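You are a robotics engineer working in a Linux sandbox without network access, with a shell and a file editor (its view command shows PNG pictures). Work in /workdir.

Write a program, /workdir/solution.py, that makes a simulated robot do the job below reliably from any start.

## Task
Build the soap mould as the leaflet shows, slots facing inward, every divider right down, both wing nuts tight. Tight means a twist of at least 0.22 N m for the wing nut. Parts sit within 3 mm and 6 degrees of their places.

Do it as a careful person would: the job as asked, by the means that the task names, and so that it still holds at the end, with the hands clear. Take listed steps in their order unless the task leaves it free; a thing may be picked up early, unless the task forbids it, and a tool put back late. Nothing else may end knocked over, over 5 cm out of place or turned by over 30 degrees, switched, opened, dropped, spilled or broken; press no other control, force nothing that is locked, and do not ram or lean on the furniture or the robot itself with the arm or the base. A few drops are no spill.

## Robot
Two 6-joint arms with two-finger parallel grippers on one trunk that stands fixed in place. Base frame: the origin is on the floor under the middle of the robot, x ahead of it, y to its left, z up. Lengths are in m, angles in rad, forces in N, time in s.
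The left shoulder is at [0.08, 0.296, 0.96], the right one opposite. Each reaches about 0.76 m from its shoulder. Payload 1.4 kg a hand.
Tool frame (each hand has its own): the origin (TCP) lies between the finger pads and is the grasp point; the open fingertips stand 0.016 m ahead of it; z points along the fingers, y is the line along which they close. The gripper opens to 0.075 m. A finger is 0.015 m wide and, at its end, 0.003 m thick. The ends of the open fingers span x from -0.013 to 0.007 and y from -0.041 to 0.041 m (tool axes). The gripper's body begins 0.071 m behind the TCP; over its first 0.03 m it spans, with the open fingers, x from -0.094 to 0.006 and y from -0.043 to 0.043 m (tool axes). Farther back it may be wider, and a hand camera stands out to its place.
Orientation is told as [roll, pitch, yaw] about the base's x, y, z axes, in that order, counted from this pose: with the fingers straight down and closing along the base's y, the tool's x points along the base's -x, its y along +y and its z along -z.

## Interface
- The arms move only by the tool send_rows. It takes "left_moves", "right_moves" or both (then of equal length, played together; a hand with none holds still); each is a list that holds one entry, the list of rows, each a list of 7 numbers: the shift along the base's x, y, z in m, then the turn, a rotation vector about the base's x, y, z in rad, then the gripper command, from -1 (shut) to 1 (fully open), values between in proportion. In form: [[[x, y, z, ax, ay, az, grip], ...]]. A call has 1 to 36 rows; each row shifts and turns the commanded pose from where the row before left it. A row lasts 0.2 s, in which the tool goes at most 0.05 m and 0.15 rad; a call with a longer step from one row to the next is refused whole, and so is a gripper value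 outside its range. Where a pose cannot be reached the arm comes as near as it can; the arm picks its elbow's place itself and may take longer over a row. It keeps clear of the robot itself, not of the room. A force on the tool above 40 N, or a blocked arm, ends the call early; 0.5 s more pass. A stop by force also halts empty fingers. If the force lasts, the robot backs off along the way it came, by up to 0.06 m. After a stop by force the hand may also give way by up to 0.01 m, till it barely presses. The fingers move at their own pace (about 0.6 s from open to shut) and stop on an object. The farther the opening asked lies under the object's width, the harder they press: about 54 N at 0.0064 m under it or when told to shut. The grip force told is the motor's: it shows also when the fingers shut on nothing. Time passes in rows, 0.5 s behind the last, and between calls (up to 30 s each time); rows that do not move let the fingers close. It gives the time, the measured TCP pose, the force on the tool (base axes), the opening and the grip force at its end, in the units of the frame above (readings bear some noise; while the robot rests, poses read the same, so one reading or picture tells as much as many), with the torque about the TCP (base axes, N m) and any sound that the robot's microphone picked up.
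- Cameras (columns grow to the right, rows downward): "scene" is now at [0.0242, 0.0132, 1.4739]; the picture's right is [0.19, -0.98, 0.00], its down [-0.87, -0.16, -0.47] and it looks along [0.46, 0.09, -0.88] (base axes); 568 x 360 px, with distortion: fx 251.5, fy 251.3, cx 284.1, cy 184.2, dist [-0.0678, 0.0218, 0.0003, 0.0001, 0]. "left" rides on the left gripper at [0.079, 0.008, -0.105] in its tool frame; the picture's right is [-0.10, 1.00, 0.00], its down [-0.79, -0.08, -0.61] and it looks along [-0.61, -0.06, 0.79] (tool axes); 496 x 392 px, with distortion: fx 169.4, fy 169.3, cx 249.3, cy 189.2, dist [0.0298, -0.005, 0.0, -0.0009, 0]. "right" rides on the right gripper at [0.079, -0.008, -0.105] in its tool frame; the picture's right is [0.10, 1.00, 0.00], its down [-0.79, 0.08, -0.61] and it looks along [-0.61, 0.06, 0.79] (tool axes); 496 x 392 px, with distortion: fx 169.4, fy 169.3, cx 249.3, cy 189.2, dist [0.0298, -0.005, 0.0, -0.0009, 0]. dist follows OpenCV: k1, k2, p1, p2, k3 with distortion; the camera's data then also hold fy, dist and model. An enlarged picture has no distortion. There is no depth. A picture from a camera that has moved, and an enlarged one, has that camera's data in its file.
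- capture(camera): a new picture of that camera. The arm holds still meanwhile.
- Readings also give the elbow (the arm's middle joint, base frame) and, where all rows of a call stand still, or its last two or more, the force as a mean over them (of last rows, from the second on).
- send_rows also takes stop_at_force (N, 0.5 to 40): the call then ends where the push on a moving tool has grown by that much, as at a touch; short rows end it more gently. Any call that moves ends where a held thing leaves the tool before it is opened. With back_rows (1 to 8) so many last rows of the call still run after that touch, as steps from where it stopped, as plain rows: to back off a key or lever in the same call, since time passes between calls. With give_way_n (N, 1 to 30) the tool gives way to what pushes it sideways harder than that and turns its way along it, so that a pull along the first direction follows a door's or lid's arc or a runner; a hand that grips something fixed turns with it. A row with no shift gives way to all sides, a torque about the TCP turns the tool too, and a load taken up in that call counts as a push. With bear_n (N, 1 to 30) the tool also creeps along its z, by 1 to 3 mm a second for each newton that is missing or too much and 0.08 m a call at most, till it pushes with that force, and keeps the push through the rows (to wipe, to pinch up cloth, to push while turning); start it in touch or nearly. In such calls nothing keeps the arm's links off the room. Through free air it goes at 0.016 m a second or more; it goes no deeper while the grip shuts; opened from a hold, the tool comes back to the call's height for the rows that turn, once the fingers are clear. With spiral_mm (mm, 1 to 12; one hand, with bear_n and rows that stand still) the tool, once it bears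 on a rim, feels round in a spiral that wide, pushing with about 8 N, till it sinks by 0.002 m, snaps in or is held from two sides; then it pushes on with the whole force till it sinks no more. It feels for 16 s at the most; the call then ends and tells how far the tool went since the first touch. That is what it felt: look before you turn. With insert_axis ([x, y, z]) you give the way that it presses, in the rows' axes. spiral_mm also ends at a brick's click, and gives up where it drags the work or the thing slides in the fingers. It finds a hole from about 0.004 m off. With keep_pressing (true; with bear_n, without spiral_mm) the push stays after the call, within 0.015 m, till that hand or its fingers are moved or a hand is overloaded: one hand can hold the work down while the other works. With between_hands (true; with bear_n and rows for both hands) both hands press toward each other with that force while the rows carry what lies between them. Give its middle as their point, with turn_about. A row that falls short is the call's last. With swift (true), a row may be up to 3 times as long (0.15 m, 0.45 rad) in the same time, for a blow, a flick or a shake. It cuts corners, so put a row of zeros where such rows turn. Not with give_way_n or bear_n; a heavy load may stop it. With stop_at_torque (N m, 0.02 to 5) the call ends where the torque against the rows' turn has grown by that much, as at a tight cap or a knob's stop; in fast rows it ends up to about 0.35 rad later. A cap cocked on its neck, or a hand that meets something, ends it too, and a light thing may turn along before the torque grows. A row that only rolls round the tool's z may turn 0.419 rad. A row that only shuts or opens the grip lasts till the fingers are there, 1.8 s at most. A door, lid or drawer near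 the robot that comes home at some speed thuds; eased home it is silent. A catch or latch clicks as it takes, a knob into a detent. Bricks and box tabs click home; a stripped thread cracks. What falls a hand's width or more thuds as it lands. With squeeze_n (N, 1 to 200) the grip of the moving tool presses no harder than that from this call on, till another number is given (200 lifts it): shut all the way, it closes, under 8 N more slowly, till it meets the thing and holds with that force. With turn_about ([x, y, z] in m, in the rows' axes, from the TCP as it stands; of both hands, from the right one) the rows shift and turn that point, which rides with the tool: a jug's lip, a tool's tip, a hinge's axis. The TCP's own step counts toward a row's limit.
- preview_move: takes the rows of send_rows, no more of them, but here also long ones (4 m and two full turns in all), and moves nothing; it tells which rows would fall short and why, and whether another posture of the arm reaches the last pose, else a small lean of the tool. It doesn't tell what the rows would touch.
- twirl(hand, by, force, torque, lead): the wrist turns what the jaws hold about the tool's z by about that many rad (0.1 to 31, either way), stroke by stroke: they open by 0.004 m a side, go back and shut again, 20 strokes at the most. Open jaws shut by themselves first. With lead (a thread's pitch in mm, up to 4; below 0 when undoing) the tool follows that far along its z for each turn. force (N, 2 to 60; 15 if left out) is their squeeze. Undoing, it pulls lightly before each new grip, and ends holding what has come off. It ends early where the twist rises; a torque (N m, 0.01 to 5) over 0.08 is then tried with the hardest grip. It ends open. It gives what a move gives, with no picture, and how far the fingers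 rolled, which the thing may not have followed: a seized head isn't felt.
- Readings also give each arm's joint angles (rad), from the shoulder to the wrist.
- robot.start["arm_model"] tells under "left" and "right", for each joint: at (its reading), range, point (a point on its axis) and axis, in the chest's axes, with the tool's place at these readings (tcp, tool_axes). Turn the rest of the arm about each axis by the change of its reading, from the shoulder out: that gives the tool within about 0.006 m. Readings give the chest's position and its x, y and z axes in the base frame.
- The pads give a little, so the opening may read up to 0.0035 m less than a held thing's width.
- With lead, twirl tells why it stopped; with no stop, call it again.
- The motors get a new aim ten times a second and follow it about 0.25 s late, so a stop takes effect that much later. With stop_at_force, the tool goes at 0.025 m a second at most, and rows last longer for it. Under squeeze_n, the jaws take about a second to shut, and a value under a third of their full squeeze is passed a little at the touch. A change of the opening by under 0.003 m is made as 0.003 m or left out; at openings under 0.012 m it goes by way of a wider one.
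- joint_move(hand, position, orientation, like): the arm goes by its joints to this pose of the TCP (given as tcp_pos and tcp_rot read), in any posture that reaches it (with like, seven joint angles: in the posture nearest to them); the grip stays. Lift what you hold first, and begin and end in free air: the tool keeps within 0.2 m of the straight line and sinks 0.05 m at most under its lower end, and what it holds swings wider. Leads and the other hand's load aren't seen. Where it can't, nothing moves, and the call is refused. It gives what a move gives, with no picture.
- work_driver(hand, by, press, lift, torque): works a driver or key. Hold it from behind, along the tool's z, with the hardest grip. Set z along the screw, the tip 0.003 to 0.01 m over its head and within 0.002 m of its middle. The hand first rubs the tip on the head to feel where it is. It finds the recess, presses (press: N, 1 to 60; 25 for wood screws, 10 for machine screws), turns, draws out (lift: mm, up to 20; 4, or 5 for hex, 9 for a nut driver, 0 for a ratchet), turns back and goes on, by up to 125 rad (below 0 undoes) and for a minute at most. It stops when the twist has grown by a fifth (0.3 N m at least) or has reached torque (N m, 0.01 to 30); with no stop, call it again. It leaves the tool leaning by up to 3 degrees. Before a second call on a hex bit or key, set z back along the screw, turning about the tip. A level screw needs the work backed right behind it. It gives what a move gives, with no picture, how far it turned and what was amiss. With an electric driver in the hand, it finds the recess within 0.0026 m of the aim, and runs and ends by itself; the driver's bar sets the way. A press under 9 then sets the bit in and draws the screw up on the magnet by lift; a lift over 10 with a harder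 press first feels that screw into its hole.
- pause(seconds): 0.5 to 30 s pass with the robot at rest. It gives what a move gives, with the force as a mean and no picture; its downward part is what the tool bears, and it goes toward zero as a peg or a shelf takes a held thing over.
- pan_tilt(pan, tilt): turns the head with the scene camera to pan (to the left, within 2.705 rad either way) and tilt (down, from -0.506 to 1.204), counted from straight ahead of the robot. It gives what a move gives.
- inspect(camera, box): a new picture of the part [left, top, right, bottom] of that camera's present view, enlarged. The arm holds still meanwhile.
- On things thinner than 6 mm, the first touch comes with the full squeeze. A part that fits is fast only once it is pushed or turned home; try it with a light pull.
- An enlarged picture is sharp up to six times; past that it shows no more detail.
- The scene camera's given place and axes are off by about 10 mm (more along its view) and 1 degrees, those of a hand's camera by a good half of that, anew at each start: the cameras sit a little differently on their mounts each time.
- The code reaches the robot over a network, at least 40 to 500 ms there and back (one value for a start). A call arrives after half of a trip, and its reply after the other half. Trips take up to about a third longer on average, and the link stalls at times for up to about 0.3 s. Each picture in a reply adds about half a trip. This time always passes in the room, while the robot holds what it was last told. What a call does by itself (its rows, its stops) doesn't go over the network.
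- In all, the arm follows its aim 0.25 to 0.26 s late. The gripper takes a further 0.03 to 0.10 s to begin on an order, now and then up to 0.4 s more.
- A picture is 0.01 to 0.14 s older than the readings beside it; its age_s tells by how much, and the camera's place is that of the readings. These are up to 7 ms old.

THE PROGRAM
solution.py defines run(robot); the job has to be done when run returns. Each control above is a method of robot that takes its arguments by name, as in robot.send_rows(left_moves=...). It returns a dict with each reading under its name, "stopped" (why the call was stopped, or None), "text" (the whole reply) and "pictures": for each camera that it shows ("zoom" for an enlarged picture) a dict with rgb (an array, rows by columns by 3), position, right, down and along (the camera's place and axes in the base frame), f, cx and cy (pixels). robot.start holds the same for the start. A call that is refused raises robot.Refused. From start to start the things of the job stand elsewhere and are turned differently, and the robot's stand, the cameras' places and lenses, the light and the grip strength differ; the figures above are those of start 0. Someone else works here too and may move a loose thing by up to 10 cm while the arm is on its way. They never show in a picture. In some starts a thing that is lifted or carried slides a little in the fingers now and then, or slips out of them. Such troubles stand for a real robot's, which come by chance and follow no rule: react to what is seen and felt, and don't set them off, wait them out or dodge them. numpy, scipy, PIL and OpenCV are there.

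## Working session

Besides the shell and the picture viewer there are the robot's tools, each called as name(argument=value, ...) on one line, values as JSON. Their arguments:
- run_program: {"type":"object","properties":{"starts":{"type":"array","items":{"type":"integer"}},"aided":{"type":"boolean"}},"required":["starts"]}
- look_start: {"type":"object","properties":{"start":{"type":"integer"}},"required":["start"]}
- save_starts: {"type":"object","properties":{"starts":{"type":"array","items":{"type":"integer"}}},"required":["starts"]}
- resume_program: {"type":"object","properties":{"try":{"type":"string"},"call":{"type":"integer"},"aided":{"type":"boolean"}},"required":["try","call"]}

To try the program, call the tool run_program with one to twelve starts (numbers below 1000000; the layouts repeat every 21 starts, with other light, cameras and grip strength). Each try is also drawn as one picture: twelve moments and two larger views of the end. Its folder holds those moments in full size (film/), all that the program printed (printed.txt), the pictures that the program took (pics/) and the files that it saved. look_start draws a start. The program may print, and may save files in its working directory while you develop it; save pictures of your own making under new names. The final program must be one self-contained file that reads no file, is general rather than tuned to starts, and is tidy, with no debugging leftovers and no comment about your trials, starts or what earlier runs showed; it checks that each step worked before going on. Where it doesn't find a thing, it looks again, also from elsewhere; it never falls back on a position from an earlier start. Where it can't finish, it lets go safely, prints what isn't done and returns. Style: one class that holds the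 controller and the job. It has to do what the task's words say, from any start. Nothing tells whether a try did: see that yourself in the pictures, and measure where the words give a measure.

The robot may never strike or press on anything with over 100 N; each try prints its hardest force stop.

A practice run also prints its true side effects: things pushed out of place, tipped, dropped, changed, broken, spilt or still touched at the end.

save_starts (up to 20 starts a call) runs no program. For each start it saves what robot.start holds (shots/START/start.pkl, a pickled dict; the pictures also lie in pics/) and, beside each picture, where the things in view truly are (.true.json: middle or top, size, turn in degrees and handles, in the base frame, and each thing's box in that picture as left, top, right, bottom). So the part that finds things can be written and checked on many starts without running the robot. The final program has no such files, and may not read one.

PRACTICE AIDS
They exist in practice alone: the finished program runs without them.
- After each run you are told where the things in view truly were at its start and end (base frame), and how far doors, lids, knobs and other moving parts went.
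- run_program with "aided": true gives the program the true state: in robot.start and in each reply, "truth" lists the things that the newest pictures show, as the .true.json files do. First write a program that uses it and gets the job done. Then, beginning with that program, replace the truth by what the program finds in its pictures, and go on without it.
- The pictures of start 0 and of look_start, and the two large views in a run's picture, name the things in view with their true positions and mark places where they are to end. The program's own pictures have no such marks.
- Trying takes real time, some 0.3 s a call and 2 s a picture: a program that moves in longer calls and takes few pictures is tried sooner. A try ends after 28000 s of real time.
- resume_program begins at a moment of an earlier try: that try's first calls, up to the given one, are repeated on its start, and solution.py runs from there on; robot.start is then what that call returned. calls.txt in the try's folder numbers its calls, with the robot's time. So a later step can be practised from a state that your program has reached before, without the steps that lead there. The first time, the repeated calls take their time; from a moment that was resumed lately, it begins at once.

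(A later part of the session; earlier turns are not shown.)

```bash
cd /workdir && cat src/d_parts.py src/d_plan.py src/e_core.py
```

```text
# ------------------------------------------------------------------ the hand and the parts (sizes in mm)

BOTH = (1, -1)


@lru_cache(None)
def jaws(opening):
    """The two fingers, in the tool's frame."""
    cuts = ((16, -4.7, 2.8, 0), (-1, -22.6, 5.6, 0.8), (-15, -31, 8.8, 0.8), (-28, -39.6, 14.6, 0.8), (-60, -90, 24, 0.8))
    return make_shape("jaws", GREY, [np.array([[x, way * (opening / 2 + y), z] for z, slant, thick, inner in pair
                                       for x, y in ((7, inner), (7, thick), (slant, inner), (slant, inner + 2))])
                             for way in BOTH for pair in zip(cuts, cuts[1:])], step=2.0)


WRIST = make_shape("wrist", GREY, [box(-94, 6, -52, 52, -101, -68), rod(-44, 36, -240, -101, 8),
                          box(60, 100, -28, 28, -126, -84), box(6, 80, -14, 14, -130, -100)], step=8.0)

BASE = make_shape("base", DARK, [rod(110 * way, 3.85, 22, 88) for way in BOTH] +
                  [box(-135, 135, -75, 75, 4, 14), box(-135, 135, -46.3, 46.3, 14, 22)] +
                  [box(-135, 135, 59.7 * way, 75 * way, 14, 22) for way in BOTH] +
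                  [box(122.7 * end, 135 * end, 46.3 * way, 59.7 * way, 14, 22) for end in BOTH for way in BOTH],
                  metal=(0, 1))
SIDE = make_shape("long side", LIGHT, [box(-122, 122, -6, 2, 0, 48), box(-122, 122, 2, 6, 0, 8)] +
                  [box(a * way, b * way, 2, 6, 8, 48) for a, b in ((2.7, 41.8), (47.2, 86.3), (97.7, 122)) for way in BOTH])
END = make_shape("short end", LIGHT, [box(-50, 50, -5, 1, 0, 40)] + [box(2.7 * way, 50 * way, 1, 5, 0, 40) for way in BOTH], step=2.0)
SPINE = make_shape("long divider", WHITE, [box(-90, 90, -2, 2, 0, 17.5)] +
                   [box(a * way, b * way, -2, 2, 17.5, 36) for a, b in ((2.7, 41.8), (47.2, 90)) for way in BOTH])
CROSS = make_shape("cross divider", PURPLE, [box(-50, 50, -2, 2, 18.5, 36), upright_plate(((-16, 36), (-14, 54), (14, 54), (16, 36)), 2)] +
                   [box(2.7 * way, 50 * way, -2, 2, 0, 18.5) for way in BOTH], step=2.0)
BAR = make_shape("clamp bar", DARK, [box(-68, 68, -9, 9, 6, 16)] + [box(60 * way, 68 * way, -9, 9, 0, 6) for way in BOTH],
                 rings=[(16, 4.6, 1), (6, 4.6, -1)], step=2.0)
WING = np.array([(6.2, 2.2), (11.7, 3.7), (18.65, 12.5), (18.1, 18.3), (13.9, 19.3), (6.2, 10.6)])
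NUT = make_shape("wing nut", GOLD, [np.vstack([rod(0, 7.5, 0, 9.3), rod(0, 6.75, 10.2, 10.2)[::2]])] +
                 [upright_plate(WING * (way, 1), 1.55) for way in BOTH], rings=[(10.2, 4.3, 1), (0, 4.3, -1)], step=1.2)
BLOCK = make_shape("divider block", LIGHT, [box(-35, 35, -61, 61, 0, 6)] +
                   [box(-35, 35, max(y - 14.3, -61), min(y + 14.3, 61), 6, 14) for y in (-68, -34, 0, 34, 68)])
LEAFLET = make_shape("leaflet", WHITE, [np.array([[x, y, z] for x in (-210, 210) for y, z in ((-97, 0), (97, 0), (0, 270), (50, 270))])],
                     step=10.0)


def resting(shape, quarter):
    """The pose of a shape that lies on the origin, rolled by so many quarter turns about its length."""
    frame = pose(axes=turn([quarter * np.pi / 2, 0, 0]))
    return moved(frame, (*-apply(frame, shape.middle)[:2], -apply(frame, shape.corners)[:, 2].min()))


for kind, quarters in ((BLOCK, [0]), (SIDE, [0, 1, 3]), (END, [0, 1, 3]), (SPINE, [1, 0]), (CROSS, [1, 0]),
                       (BAR, [0, 1, 2]), (NUT, [1, 0, 1.3])):
    kind.rests = [resting(kind, quarter) for quarter in quarters]
    kind.yaws = np.radians({GOLD: [0, 180, *range(30, 180, 30), *range(210, 360, 30)], LIGHT: [0, 180]}.get(kind.colour, [0]))
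BASE.rests, BASE.yaws = [np.eye(4)], np.zeros(1)
LOOSE = (SIDE, END, SPINE, CROSS, BAR, NUT)
RACK = [(SPINE, level(0, 0.051, 0.006))] + [(CROSS, level(0, y, 0.006)) for y in (0.017, -0.017, -0.051)]

FIXED = np.full(6, 1e-5)
PLAY = np.array([0.7 * MM, 0.4 * MM, 0.4 * MM, 0.7 * DEG, 0.2 * DEG, 0.2 * DEG])
ON_THREAD = np.array([0.3 * MM, 0.3 * MM, 1.5 * MM, 0.3 * DEG, 0.3 * DEG, 8 * DEG])
ROCKING = np.array([0.01 * MM, 0.5 * MM, 0.01 * MM, 4 * DEG, 0.01 * DEG, 2 * DEG])
IN_HAND = np.array([1.5 * MM, 0.6 * MM, 0.3 * MM, 0.6 * DEG, 0.2 * DEG, 0.6 * DEG])
SLIPPED = np.array([4 * MM, 1 * MM, 4 * MM, 1.5 * DEG, 3 * DEG, 1.5 * DEG])
SINKING = np.array([1.5 * MM, 0.3 * MM, 6 * MM, 0.4 * DEG, 3 * DEG, 0.2 * DEG])


def pinches(width, places, tilts, facing=np.eye(3), pad=(1, 16), spare=24, sink=0):
    """Grasps across a width, with the pad's point (tool x, z) at each of the places (x, y, z, cost) on a part.

    A positive tilt leans the hand toward its camera. The jaws first open wider by spare, and are set down
    deeper by sink, so that they feel the table.
    """
    return [Record(tool=pose(np.multiply(place, MM), facing @ turn(UP * flip) @ turn([0, -tilt * DEG, 0]) @ FINGERS_DOWN)
                   @ pose((-pad[0] * MM, 0, -pad[1] * MM)),
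                   width=width * MM, opening=(width + spare) * MM, cost=cost, sink=sink * MM)
            for *place, cost in places for flip in (0, np.pi) for tilt in tilts]


def both_ways(z, costs):
    return [(x, 0, z, cost) for offset, cost in costs.items() for x in {offset, -offset}]


TILTS = (-30, -20, -10, 0, 10, 20, 30, 38, 45)
SIDE.grasps = pinches(12, both_ways(30, {0: 0, 25: 0, 55: 0.1, 72: 0.5}), TILTS)
END.grasps = pinches(10, both_ways(25, {0: 0, 20: 0.1, 28: 0.2, 38: 0.8}), TILTS)
SPINE.grasps = pinches(4, both_ways(21, {22: 0, 65: 0.5}), TILTS, spare=20)
CROSS.grasps = pinches(4, both_ways(40, {0: 0}), TILTS, spare=20)
BAR.grasps = pinches(18, both_ways(10, {0: 0, 22: 0.1, 45: 0.8}), TILTS)
NUT.grasps = pinches(37, [(0, 0, 14, 0)], range(-130, 131, 5), turn(UP * np.pi / 2), pad=(1, 13), spare=16, sink=4)
TURNING = pinches(15, [(0, 0, 5.5, 0)], [0], pad=(1, 13), spare=20)
NUT.grasps += TURNING
BASE.grasps = [grasp for yaw in range(0, 180, 15)
               for grasp in pinches(8, both_ways(44, {110: 0}), TILTS[2:], turn(UP * yaw * DEG), pad=(0, 5), spare=30)]
for kind in (SIDE, END, SPINE, CROSS, BAR):
    for grasp in kind.grasps:  # the camera should see the end of the part that lies under it
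        x, _, z = apply(inv(grasp.tool), kind.corners).T
        grasp.cost += min(3, 100 * max(0, (x - 0.15 * z).max() - 0.075))

SIDE.seats = [level(0, -0.053, 0.014), level(0, 0.053, 0.014, np.pi)]
END.seats = [level(0.092 * way, 0, 0.022, way * np.pi / 2) for way in BOTH]
SPINE.seats = [level(0, 0, 0.022)]
CROSS.seats = [level(x, 0, 0.022, np.pi / 2) for x in (0.0445, 0, -0.0445)]
BAR.seats = [level(0.11 * way, 0, 0.056, np.pi / 2) for way in BOTH]
NUT.seats = [level(0.11 * way, 0, 0.072) for way in BOTH]
SIDE.drop, END.drop, SPINE.drop, CROSS.drop, BAR.drop, NUT.drop = 0.008, 0.04, 0.04, 0.04, 0.026, 0.016


# ------------------------------------------------------------------ finding things on the table

CELL = 2 * MM
CORNER = np.array([0.1, -0.7])
CELLS = (700, 420)
LAYER, LAYERS = 4 * MM, 18
STEADY = np.diag([2 * MM] * 3 + [0.3 * DEG] * 3) ** 2
ROUGH = np.diag([20 * MM] * 3 + [3.5 * DEG] * 3) ** 2


def map_to_view(view, camera, height):
    """The homography from a level map over the table, whose rows run along x and columns along y, to a view."""
    plane = inv(camera)[:3] @ [[0, CELL, CORNER[0]], [CELL, 0, CORNER[1]], [0, 0, TABLE + height], [0, 0, 1]]
    return np.array([[view.f, 0, view.centre[0]], [0, view.f, view.centre[1]], [0, 0, 1]]) @ plane


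def from_above(view, camera, image, height):
    """A picture of a view laid on a level map."""
    mapping = map_to_view(view, camera, height)
    laid = cv2.warpPerspective(image, mapping, CELLS, flags=cv2.INTER_NEAREST | cv2.WARP_INVERSE_MAP)
    depth = np.add.outer(mapping[2, 1] * np.arange(CELLS[1]), mapping[2, 0] * np.arange(CELLS[0]) + mapping[2, 2])
    return laid * (depth > 0.02)


def disc(diameter):
    size = 2 * round(diameter / CELL / 2) + 1
    return cv2.getStructuringElement(cv2.MORPH_ELLIPSE, (size, size))


def patches(mask):
    """The connected patches of a map, the largest first: their cells' places, and the rectangle round them."""
    count, labels, stats, _ = cv2.connectedComponentsWithStats(mask.astype(np.uint8))
    for index in 1 + np.argsort(-stats[1:, cv2.CC_STAT_AREA]):
        points = np.argwhere(labels == index) * CELL + CORNER
        centre, (length, width), angle = cv2.minAreaRect(points.astype(np.float32))
        yield Record(points=points, centre=centre, length=max(length, width) + CELL, width=min(length, width) + CELL,
                     yaw=angle * DEG + (np.pi / 2 if width > length else 0))


def spot_base(view, camera):
    """The base as a body posed in the camera's frame, or None."""
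    labels = from_above(view, camera, view.labels, 18 * MM)
    wood = cv2.morphologyEx((labels & DARK > 0).astype(np.uint8), cv2.MORPH_CLOSE, disc(8 * MM))
    for patch in patches(cv2.morphologyEx(wood, cv2.MORPH_OPEN, disc(0.05))):
        if 0.2 < patch.length < 0.36 and 0.09 < patch.width < 0.22:
            body = Record(shape=BASE, pose=inv(camera) @ level(*patch.centre, TABLE, patch.yaw), held=True,
                          slack=np.repeat([0.02, 0.06], 3))
            fit([view], np.eye(4), ROUGH, [body], reaches=(36, 24, 16, 10, 6, 4, 3, 2))
            if body.match > 0.8 and body.support > 300:
                return body
    return None


def cells_of(points):
    """Row and column in the map of each point."""
    return tuple(((points[..., :2] - CORNER) / CELL).round().astype(int).clip(0, np.array(CELLS[::-1]) - 1).T)


def footprint(points, margin=0.0):
    """The map's cells that lie under the hull of some points, or within a margin of it."""
    mask = np.zeros(CELLS[::-1], np.uint8)
    rows, columns = cells_of(points)
    cv2.fillConvexPoly(mask, cv2.convexHull(np.c_[columns, rows].astype(np.int32)), 1)
    return cv2.dilate(mask, disc(2 * margin)) > 0


def carve(shots, known=(), top=None):
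    """For each colour, how sure it is that a place over the table has it: a stack of maps, one for each LAYER.

    shots are (view, camera) pairs; what they show of the known things, or beside the table top, is left out.
    """
    colours = (GREEN, WHITE, LIGHT, DARK, GOLD, PURPLE)
    votes = np.zeros((len(colours), LAYERS, *CELLS[::-1]), np.float32)
    for view, camera in shots:
        masks = {colour: view.labels & colour for colour in colours}
        masks[GREEN] = cv2.erode(masks[GREEN], np.ones((3, 3)))
        masks[LIGHT] = cv2.morphologyEx(masks[LIGHT], cv2.MORPH_OPEN, np.ones((3, 3)))
        masks[GOLD] = cv2.dilate(masks[GOLD], np.ones((3, 3)))
        labels = sum(masks.values())
        if top is not None:
            ground = cv2.warpPerspective(top.astype(np.uint8), map_to_view(view, camera, 0), tuple(view.size))
            labels[ground == 0] &= GREEN
        for thing in known:
            hidden = cv2.dilate(silhouette(view, thing.shape, inv(camera) @ thing.pose), np.ones((5, 5)))
            labels[hidden > 0] &= ~np.uint8(thing.shape.colour | GOLD)
        away = np.indices(CELLS[::-1]).T * CELL + CORNER - camera[:2, 3]
        weight = ((np.square(away).sum(2).T + (camera[2, 3] - TABLE) ** 2) ** -2).astype(np.float32, order="C")
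        for layer in range(LAYERS):
            laid = from_above(view, camera, labels, layer * LAYER)
            for count, colour in zip(votes[:, layer], colours):
                cv2.accumulate(weight, count, laid & colour)
    seen = votes.sum(0) + 1e-6
    shares = {colour: count / (0.7 * count + 0.3 * seen + 3 * votes[0]) for colour, count in zip(colours, votes)}
    return shares | {GREEN: votes[0] / seen}


def search(shares, members, allowed, yaws):
    """The place on the table where a group of (shape, pose) fills the carved colours best, and its score."""
    probes = []
    for shape, frame in members:
        chosen = np.flatnonzero(shape.convex & ~shape.round & ~shape.metal & (shape.at[:, 2] < 0.06))
        chosen = chosen[np.linspace(0, len(chosen) - 1, 60 // len(members) + 10).astype(int)]
        for reach, worth in ((-1.5 * MM, 1), (7 * MM, -1)):
            probes.append((shares[shape.colour], apply(frame, shape.at[chosen] + reach * shape.out[chosen]),
                           worth / len(chosen) / len(members)))

    def scores(cells, yaw):
        total = 0
        for share, points, worth in probes:
            offsets = (points @ turn(UP * yaw).T / (CELL, CELL, LAYER)).round().astype(int)
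            index = offsets[:, 2].clip(0, LAYERS - 1) * share[0].size + offsets[:, 0] * CELLS[0] + offsets[:, 1]
            total += worth * share.take(np.add.outer(cells @ (CELLS[0], 1), index), mode="clip").sum(1)
        return total

    def best(cells, angles):
        table = np.array([scores(cells, yaw) for yaw in angles])
        row, column = np.unravel_index(table.argmax(), table.shape)
        return table.max(), cells[column], angles[row]

    cells = 2 * np.argwhere(allowed[::2, ::2])
    if not len(cells):
        return 0, np.eye(4)
    _, cell, yaw = best(cells, yaws)
    score, cell, yaw = best(cell + np.argwhere(np.ones((7, 7))) - 3, yaw + np.arange(-6, 7) * DEG)
    return score, level(*(cell * CELL + CORNER), TABLE, yaw)


def map_table(shots):
    """The cells of the table top, and the leaflet's pose."""
    shares = carve(shots)
    green = cv2.morphologyEx((shares[GREEN][0] > 0.6).astype(np.uint8), cv2.MORPH_OPEN, disc(0.02))
    points = next(patches(green)).points
    far = footprint(points) & footprint(box(0.6, 1, -1, 1, 0, 0))
    behind = far & (shares[GREEN][0] < 0.3)
    behind[::4] = behind[:, ::4] = False
    leaflet = search(shares, [(LEAFLET, np.eye(4))], behind, np.arange(-120, -59, 4) * DEG)[1]
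    top = far.astype(np.uint8)
    top[cells_of(points)] = 1
    top = cv2.morphologyEx(np.pad(top, 60), cv2.MORPH_CLOSE, disc(0.2))[60:-60, 60:-60]
    return cv2.erode(top, disc(0.016)) > 0, leaflet


def locate(shots, top, allowed, known, wanted):
    """Gives each wanted group of parts its likeliest place on the table, and other guesses there.

    A group is a list of parts that keep their places to each other. Returns the groups that were not found.
    """
    known, missing, last = list(known), [], None
    for group in wanted:
        first = group[0]
        if first.shape is not last:
            shares, last = carve(shots, known, top), first.shape
        free = allowed & ~np.any([footprint(apply(k.pose, k.shape.corners), 8 * MM) for k in known], 0)
        layouts = [[rest @ inv(first.pose) @ part.pose for part in group] for rest in first.shape.rests]
        steps = 10 if len(group) > 1 and first.pose[2, 3] else 45  # a group that was seen before keeps its heading
        yaws = yaw_of(first.pose) + np.arange(-steps, steps) * 4 * DEG

        def guess(frames, cells):
            """Tries the places where the last member's middle may be."""
            middle = apply(frames[-1], group[-1].shape.middle)
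            members = [(part.shape, pose(middle * (-1, -1, 0)) @ frame) for part, frame in zip(group, frames)]
            layer = 3 if group[-1].shape is BASE else min(round(middle[2] / LAYER), LAYERS - 1)
            score, place = search(shares, members, cells & (shares[group[-1].shape.colour][layer] > 0.35), yaws)
            return score + 0.1 * (frames is layouts[0]), place @ members[0][1]

        score, place = max((guess(frames, free) for frames in layouts), key=lambda entry: entry[0])
        if score < 0.22:
            missing.append(group)
            continue
        near = free & footprint(apply(place, first.shape.middle)[None], 0.04)
        others = [guess(frames, near) for frames in layouts] if len(group) == 1 else [(score, place)]
        change = place @ inv(first.pose)
        for part in group:
            part.pose = change @ part.pose
        first.guesses = [frame for value, frame in others if value > 0.12]
        DEBUG('located', first.shape.name, np.array([v for v, _ in others]), place[:3, 3] * 1e3, round(yaw_of(place) / DEG))
        known += group
    return missing


# ------------------------------------------------------------------ the job

SHIVER = np.array([0.5, 1.1, -0.8, 0.7, -0.65, -0.7]) * DEG
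FOLDED = np.array([0, -0.2, 0.3, 1.35, 0, 0])
STRETCHED = np.array([0, 0.45, -0.45, 1.35, 0, 0])
CARRY = np.array([0, 0.1, 0.05, 1.35, 0, 0])
WIDE_OPEN = 0.075
RELEASE = 0.01
FEELING = (0, 2 * MM, 0, 3 * MM, 3 * MM, 4 * MM, 0, 5 * MM, 5 * MM)
NUT_OPEN = 0.052
TIGHT = 0.22
SETBACKS = 12
STROKE = np.linspace(np.pi / 2, -np.pi / 2, 13)
SLOPS = list(product((0, -10, 10, -20, 20, -35, 35, -50, 50), (0, -7, 7, -15, 15, -25, 25, -35, 35)))
ASIDE = 0.69


class Setback(Exception):
    """A step did not work out."""


class MouldBuilder:
    """Controls both arms and builds the mould."""

    def __init__(self, robot):
        self.robot = robot
        self.parts = []
        self.reserved = False
        self.arms = [self.make_arm(side) for side in ("left", "right")]
        self.note(robot.start)

    # -------------------------------------------------------------- moving

    def make_arm(self, side):
        start = self.robot.start
        chain = make_chain(start["arm_model"][side], np.array(start["chest position"]))
        tool = self.read_pose(start, side)
        angles = inverse(chain, tool)[0]
        outward = np.sign(chain.points[0, 1]) * np.eye(6)[0]
        view = make_view(start["pictures"][side])
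        return Record(side=side, outward=outward, chain=chain, angles=angles, aim=angles, sag=np.zeros(6),
                      offsets=np.zeros(6), fix=np.eye(4), opening=WIDE_OPEN, load=None, resting=False,
                      mount=inv(tool) @ view.stated, lens=Record(f=view.f, centre=view.centre, size=view.size))

    @staticmethod
    def read_pose(reply, side):
        axes = Rotation.from_euler("xyz", reply[side + "_tcp_rot"]).as_matrix() @ FINGERS_DOWN
        return pose(reply[side + "_tcp_pos"], axes)

    def note(self, reply):
        """Takes in the readings of a reply."""
        self.reply = reply
        for arm in self.arms:
            arm.angles = inverse(arm.chain, self.read_pose(reply, arm.side))[0]
            arm.width = reply[arm.side + "_gripper_width"]
            arm.force, arm.torque = (np.array(reply[arm.side + key]) for key in ("_ft_force", "_torque"))

    @staticmethod
    def posture(arm):
        """The joint angles as they truly are."""
        return arm.angles + arm.offsets

    def tool(self, arm):
        return arm.fix @ forward(arm.chain, self.posture(arm))

    @staticmethod
    def solve(arm, tools):
        return inverse(arm.chain, inv(arm.fix) @ tools)

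    def send(self, arm, aims, **options):
        """Sends one row for each commanded posture. Returns why the robot stopped early, if it did."""
        for first in range(0, len(aims), 36):
            batch = np.vstack([arm.aim, aims[first:first + 36]])
            tools = forward(arm.chain, batch)
            rows = np.c_[gap(tools[:-1], tools[1:]), np.full(len(batch) - 1, 2 * arm.opening / WIDE_OPEN - 1)]
            self.note(self.robot.send_rows(**{arm.side + "_moves": [rows.tolist()]}, **options))
            arm.resting = False
            stopped = self.reply["stopped"] or ("out of reach" if "out of reach" in self.reply["text"] else None)
            arm.aim = arm.angles if stopped else batch[-1]
            LAG(self, arm)
            if stopped:
                return stopped
        return None

    def glide(self, arm, postures, pace=1.0, shiver=0.0, **options):
        """Moves through true postures. A shiver, which dies away at the end, keeps the joints from sticking."""
        pace = min(pace, 0.6) if shiver else pace
        path = spaced(arm.chain, np.vstack([arm.aim + arm.offsets - arm.sag, postures]), 0.04 * pace, 0.12 * pace)
        if shiver:
            path = np.vstack([path, [path[-1]] * 4])
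            left = np.arange(len(path))[::-1]
            path += np.outer((-1) ** left * (left / 4).clip(0, 1), shiver * SHIVER)
        return self.send(arm, path - arm.offsets + arm.sag, **options)

    def slide(self, arm, *goals, **options):
        """Moves the tool along straight lines through the given poses."""
        tools = [arm.fix @ forward(arm.chain, arm.aim + arm.offsets - arm.sag)]
        for goal in goals:
            start, step = tools[-1], gap(tools[-1], goal)
            count = 1 + int(max(norm(step[:3]) / 0.015, norm(step[3:]) / 0.1))
            tools += [moved(start, *np.split(step * (k + 1) / count, 2)) for k in range(count)]
        return self.glide(arm, self.solve(arm, np.array(tools[1:]))[0], **options)

    def settle(self, arm, goal, within=1.2 * MM, tries=3, pace=0.4):
        """Moves to a pose in free air and corrects until the tool is there; what a joint lacks is its sag."""
        for _ in range(tries):
            self.slide(arm, goal, pace=pace, shiver=1)
            miss = gap(self.tool(arm), goal)
            arm.sag = (arm.sag + 0.5 * (self.solve(arm, goal)[0] - self.posture(arm))).clip(-3 * DEG, 3 * DEG)
            if norm(miss[:3]) < within and norm(miss[3:]) < within / 0.15:
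                break

    def grip(self, arm, opening, **options):
        arm.opening = opening
        self.send(arm, arm.aim[None], **options)

    def other(self, arm):
        return self.arms[arm is self.arms[0]]

    @staticmethod
    def hand(tool, opening, load=None):
        """The shapes and poses of a hand and its load."""
        return [(jaws(round(opening / MM)), tool), (WRIST, tool)] + ([(load.shape, tool @ load.held)] if load else [])

    def things(self, *left_out):
        """The shapes and poses of what stands on the table."""
        loads = [arm.load for arm in self.arms if arm.load]
        return [(part.shape, part.pose) for part in self.parts if part not in loads and part not in left_out]

    @staticmethod
    def room(members, things, enough=0.03):
        """How far some shapes stay from others, from the table and from the walls, up to a bound."""
        least = enough
        for shape, frame in members:
            corners = apply(frame, shape.corners)
            height = corners[:, 2].min() - TABLE
            least = min(least, height + (0.012 if shape is not WRIST and height > -1 * MM else 0),
                        ASIDE - np.abs(corners[:, 1]).max())
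            for thing in things:
                least = clearance(shape, frame, *thing, least) if least > 0 else least
        return least

    def travel(self, arm, goal, alone=True):
        """Moves to a posture, swinging as far up on the way as it takes to keep clear of everything."""
        other = self.other(arm)
        if alone:
            self.rest(other)
        things = self.things() + self.hand(self.tool(other), other.width, other.load)
        start, arm.fix = self.posture(arm), np.eye(4)

        def room_at(posture):
            return self.room(self.hand(forward(arm.chain, posture), arm.opening, arm.load), things)

        needed, ways = min(0.025, 0.8 * room_at(start), 0.8 * room_at(goal)), []
        for shares in sorted(product((0, 0.15, 0.4, 1), repeat=2), key=sum):
            vias = [end + share * (CARRY - end) * (0, 1, 1, 1, 1, 0) for end, share in zip((start, goal), shares)]
            path = spaced(arm.chain, np.array([start, *vias, goal]), 0.025, 0.15)
            ways.append((min(map(room_at, path)), [*vias, goal]))
            if ways[-1][0] >= needed:
                break
        if stopped := self.glide(arm, max(ways, key=lambda way: way[0])[1], pace=0.7 if arm.load else 1):
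            raise Setback(f"the {arm.side} arm was stopped on its way ({stopped})")

    def rest(self, arm):
        if not arm.resting:
            self.travel(arm, FOLDED + 25 * DEG * arm.outward, alone=False)
            arm.resting = True

    # -------------------------------------------------------------- looking

    def camera(self, arm):
        return self.tool(arm) @ arm.mount

    def picture(self, arm, points=None, rim=12):
        """A view through the hand's camera, enlarged to the given points (camera's frame) if there are any."""
        if points is None:
            return make_view(self.robot.capture(camera=arm.side)["pictures"][arm.side])
        size = arm.lens.size
        pixels = project(arm.lens, points).clip(0, size)
        half = size / 2 * ((np.ptp(pixels, axis=0) + 2 * rim) / size).max().clip(1 / 6, 1)
        middle = ((pixels.min(0) + pixels.max(0)) / 2).clip(half, size - half)
        corners = np.r_[middle - half, middle + half].round().astype(int).tolist()
        return make_view(self.robot.inspect(camera=arm.side, box=corners)["pictures"]["zoom"])

    def vantages(self, arm, point, distance, heading, slant=0.0):
        """Postures that have a point in the free part of the picture, the nearest to the wishes first."""
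        radial = np.arctan2(*(point - arm.chain.points[0])[1::-1])
        turns, slants, ranges = (a.ravel() for a in np.meshgrid(np.arange(-8, 9) * 15 * DEG, np.arange(8) * 9 * DEG,
                                                                distance * np.array([1, 1.25, 1.6])))
        facing = turn(np.outer(radial + turns, UP))
        axes = facing @ turn(np.outer(16 * DEG - slants, (0, 1, 0))) @ FINGERS_DOWN
        sight = facing @ np.c_[np.sin(slants), 0 * slants, -np.cos(slants)][..., None]
        eyes = point - ranges[:, None] * sight[..., 0]
        postures, room = self.solve(arm, pose(eyes - axes @ arm.mount[:3, 3], axes))
        cost = np.abs(wrap(radial + turns - heading)) + np.abs(slants - slant) + 2 * np.log(ranges / distance)
        for k in np.argsort(cost):
            if room[k] > 0.1 and cdist(skeleton(arm.chain, postures[k]), TRUNK).min() > ELBOW_ROOM:
                yield postures[k]

    def survey(self):
        """Looks over the whole table with both hands. Returns each view with its arm and joint readings."""
        shots = []
        for arm in self.arms:
            self.rest(arm)
        for arm in [each for each in self.arms if not each.load]:
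            arm.opening = WIDE_OPEN
            for swing, posture in ((20, STRETCHED), (-15, STRETCHED), (-50, STRETCHED),
                                   (-60, FOLDED), (-20, FOLDED), (25, FOLDED)):
                self.glide(arm, posture + swing * DEG * arm.outward)
                shots.append(Record(arm=arm, angles=arm.angles, view=self.picture(arm)))
        return shots

    @staticmethod
    def camera_of(shot):
        return forward(shot.arm.chain, shot.angles + shot.arm.offsets) @ shot.arm.mount

    def sight_fingers(self, arm):
        """Measures where the camera sits on the hand. Returns that pose and the share of the fingers found."""
        fingers = Record(shape=jaws(round(arm.width / MM)), pose=inv(arm.mount), held=True,
                         slack=np.repeat([0.01, 0.007], 3))
        view = self.picture(arm, apply(fingers.pose, box(0, 0, -0.05, 0.05, -0.03, 0.03)))
        fit([view], np.eye(4), ROUGH, [fingers], reaches=(50, 35, 20, 12, 8, 6, 5))
        return inv(fingers.pose), fingers.match

    def calibrate(self, shots):
        """Finds the joints' offsets and the cameras' mounts from several views of the fingers and of the base."""
        found = [(body.match * body.support, self.camera_of(shot) @ body.pose) for shot in shots
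                 if (body := spot_base(shot.view, self.camera_of(shot)))]
        if not found:
            raise Setback("the base is not in sight")
        rough = max(found, key=lambda entry: entry[0])[1]
        sightings = []
        for arm in self.arms:
            mounts, radial = [], np.arctan2(*(rough[:3, 3] - arm.chain.points[0])[1::-1])
            for aside, distance, slant in ((0, 0.36, 40), (50, 0.3, 0), (25, 0.36, 0), (0, 0.3, 0),
                                           (-25, 0.3, 40), (-50, 0.3, 0)):
                self.glide(arm, next(self.vantages(arm, rough[:3, 3], distance, radial + aside * DEG, slant * DEG)),
                           shiver=1)
                if sum(match > 0.85 for _, match in mounts) < 2:
                    mounts.append(self.sight_fingers(arm))
                view = self.picture(arm)
                body = spot_base(view, self.camera(arm))
                if body:
                    close = self.picture(arm, apply(body.pose, BASE.at))
                    fit([close], np.eye(4), ROUGH, [body], reaches=(24, 16, 10, 6, 4, 3, 2, 2))
                if body and body.match > 0.8:
                    if np.dot((self.camera(arm) @ body.pose)[:3, 0], rough[:3, 0]) < 0:
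                        body.pose = body.pose @ level(0, 0, 0, np.pi)
                    sightings.append(Record(arm=arm, angles=arm.angles, base=body.pose))
                shots.append(Record(arm=arm, angles=arm.angles, view=view))
            best = max(match for _, match in mounts)
            changes = [gap(arm.mount, mount) for mount, match in mounts if match > 0.8 * best]
            arm.mount = moved(arm.mount, *np.split(np.median(changes, 0), 2))
            self.rest(arm)
        mounts = [arm.mount for arm in self.arms]

        def misfit(values):
            for arm, mount, (offsets, change) in zip(self.arms, mounts, values[3:].reshape(2, 2, 6)):
                arm.offsets, arm.mount = offsets, pose(change[:3], turn(change[3:])) @ mount
            base = level(*values[:2], TABLE, values[2])
            gaps = [gap(self.camera_of(s), base @ inv(s.base)) / np.repeat([1.2 * MM, 0.2 * DEG], 3) for s in sightings]
            return np.r_[np.ravel(gaps), values[3:] / np.tile(np.repeat([2 * DEG, 0.6 * MM, 0.3 * DEG], (6, 3, 3)), 2)]

        result = least_squares(misfit, np.r_[rough[:2, 3], yaw_of(rough), np.zeros(24)], loss="soft_l1")
        misfit(result.x)
        DEBUG('cal', len(sightings), result.x[:2] * 1e3, result.x[2] / DEG, result.fun[:-24].reshape(-1, 6).std(0),
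              result.x[3:].reshape(2, 12) * np.repeat([57.3, 1e3, 57.3], (6, 3, 3)))
        for arm in self.arms:
            arm.chain.limits = arm.chain.limits + arm.offsets[:, None]
        return level(*result.x[:2], TABLE, result.x[2])
```

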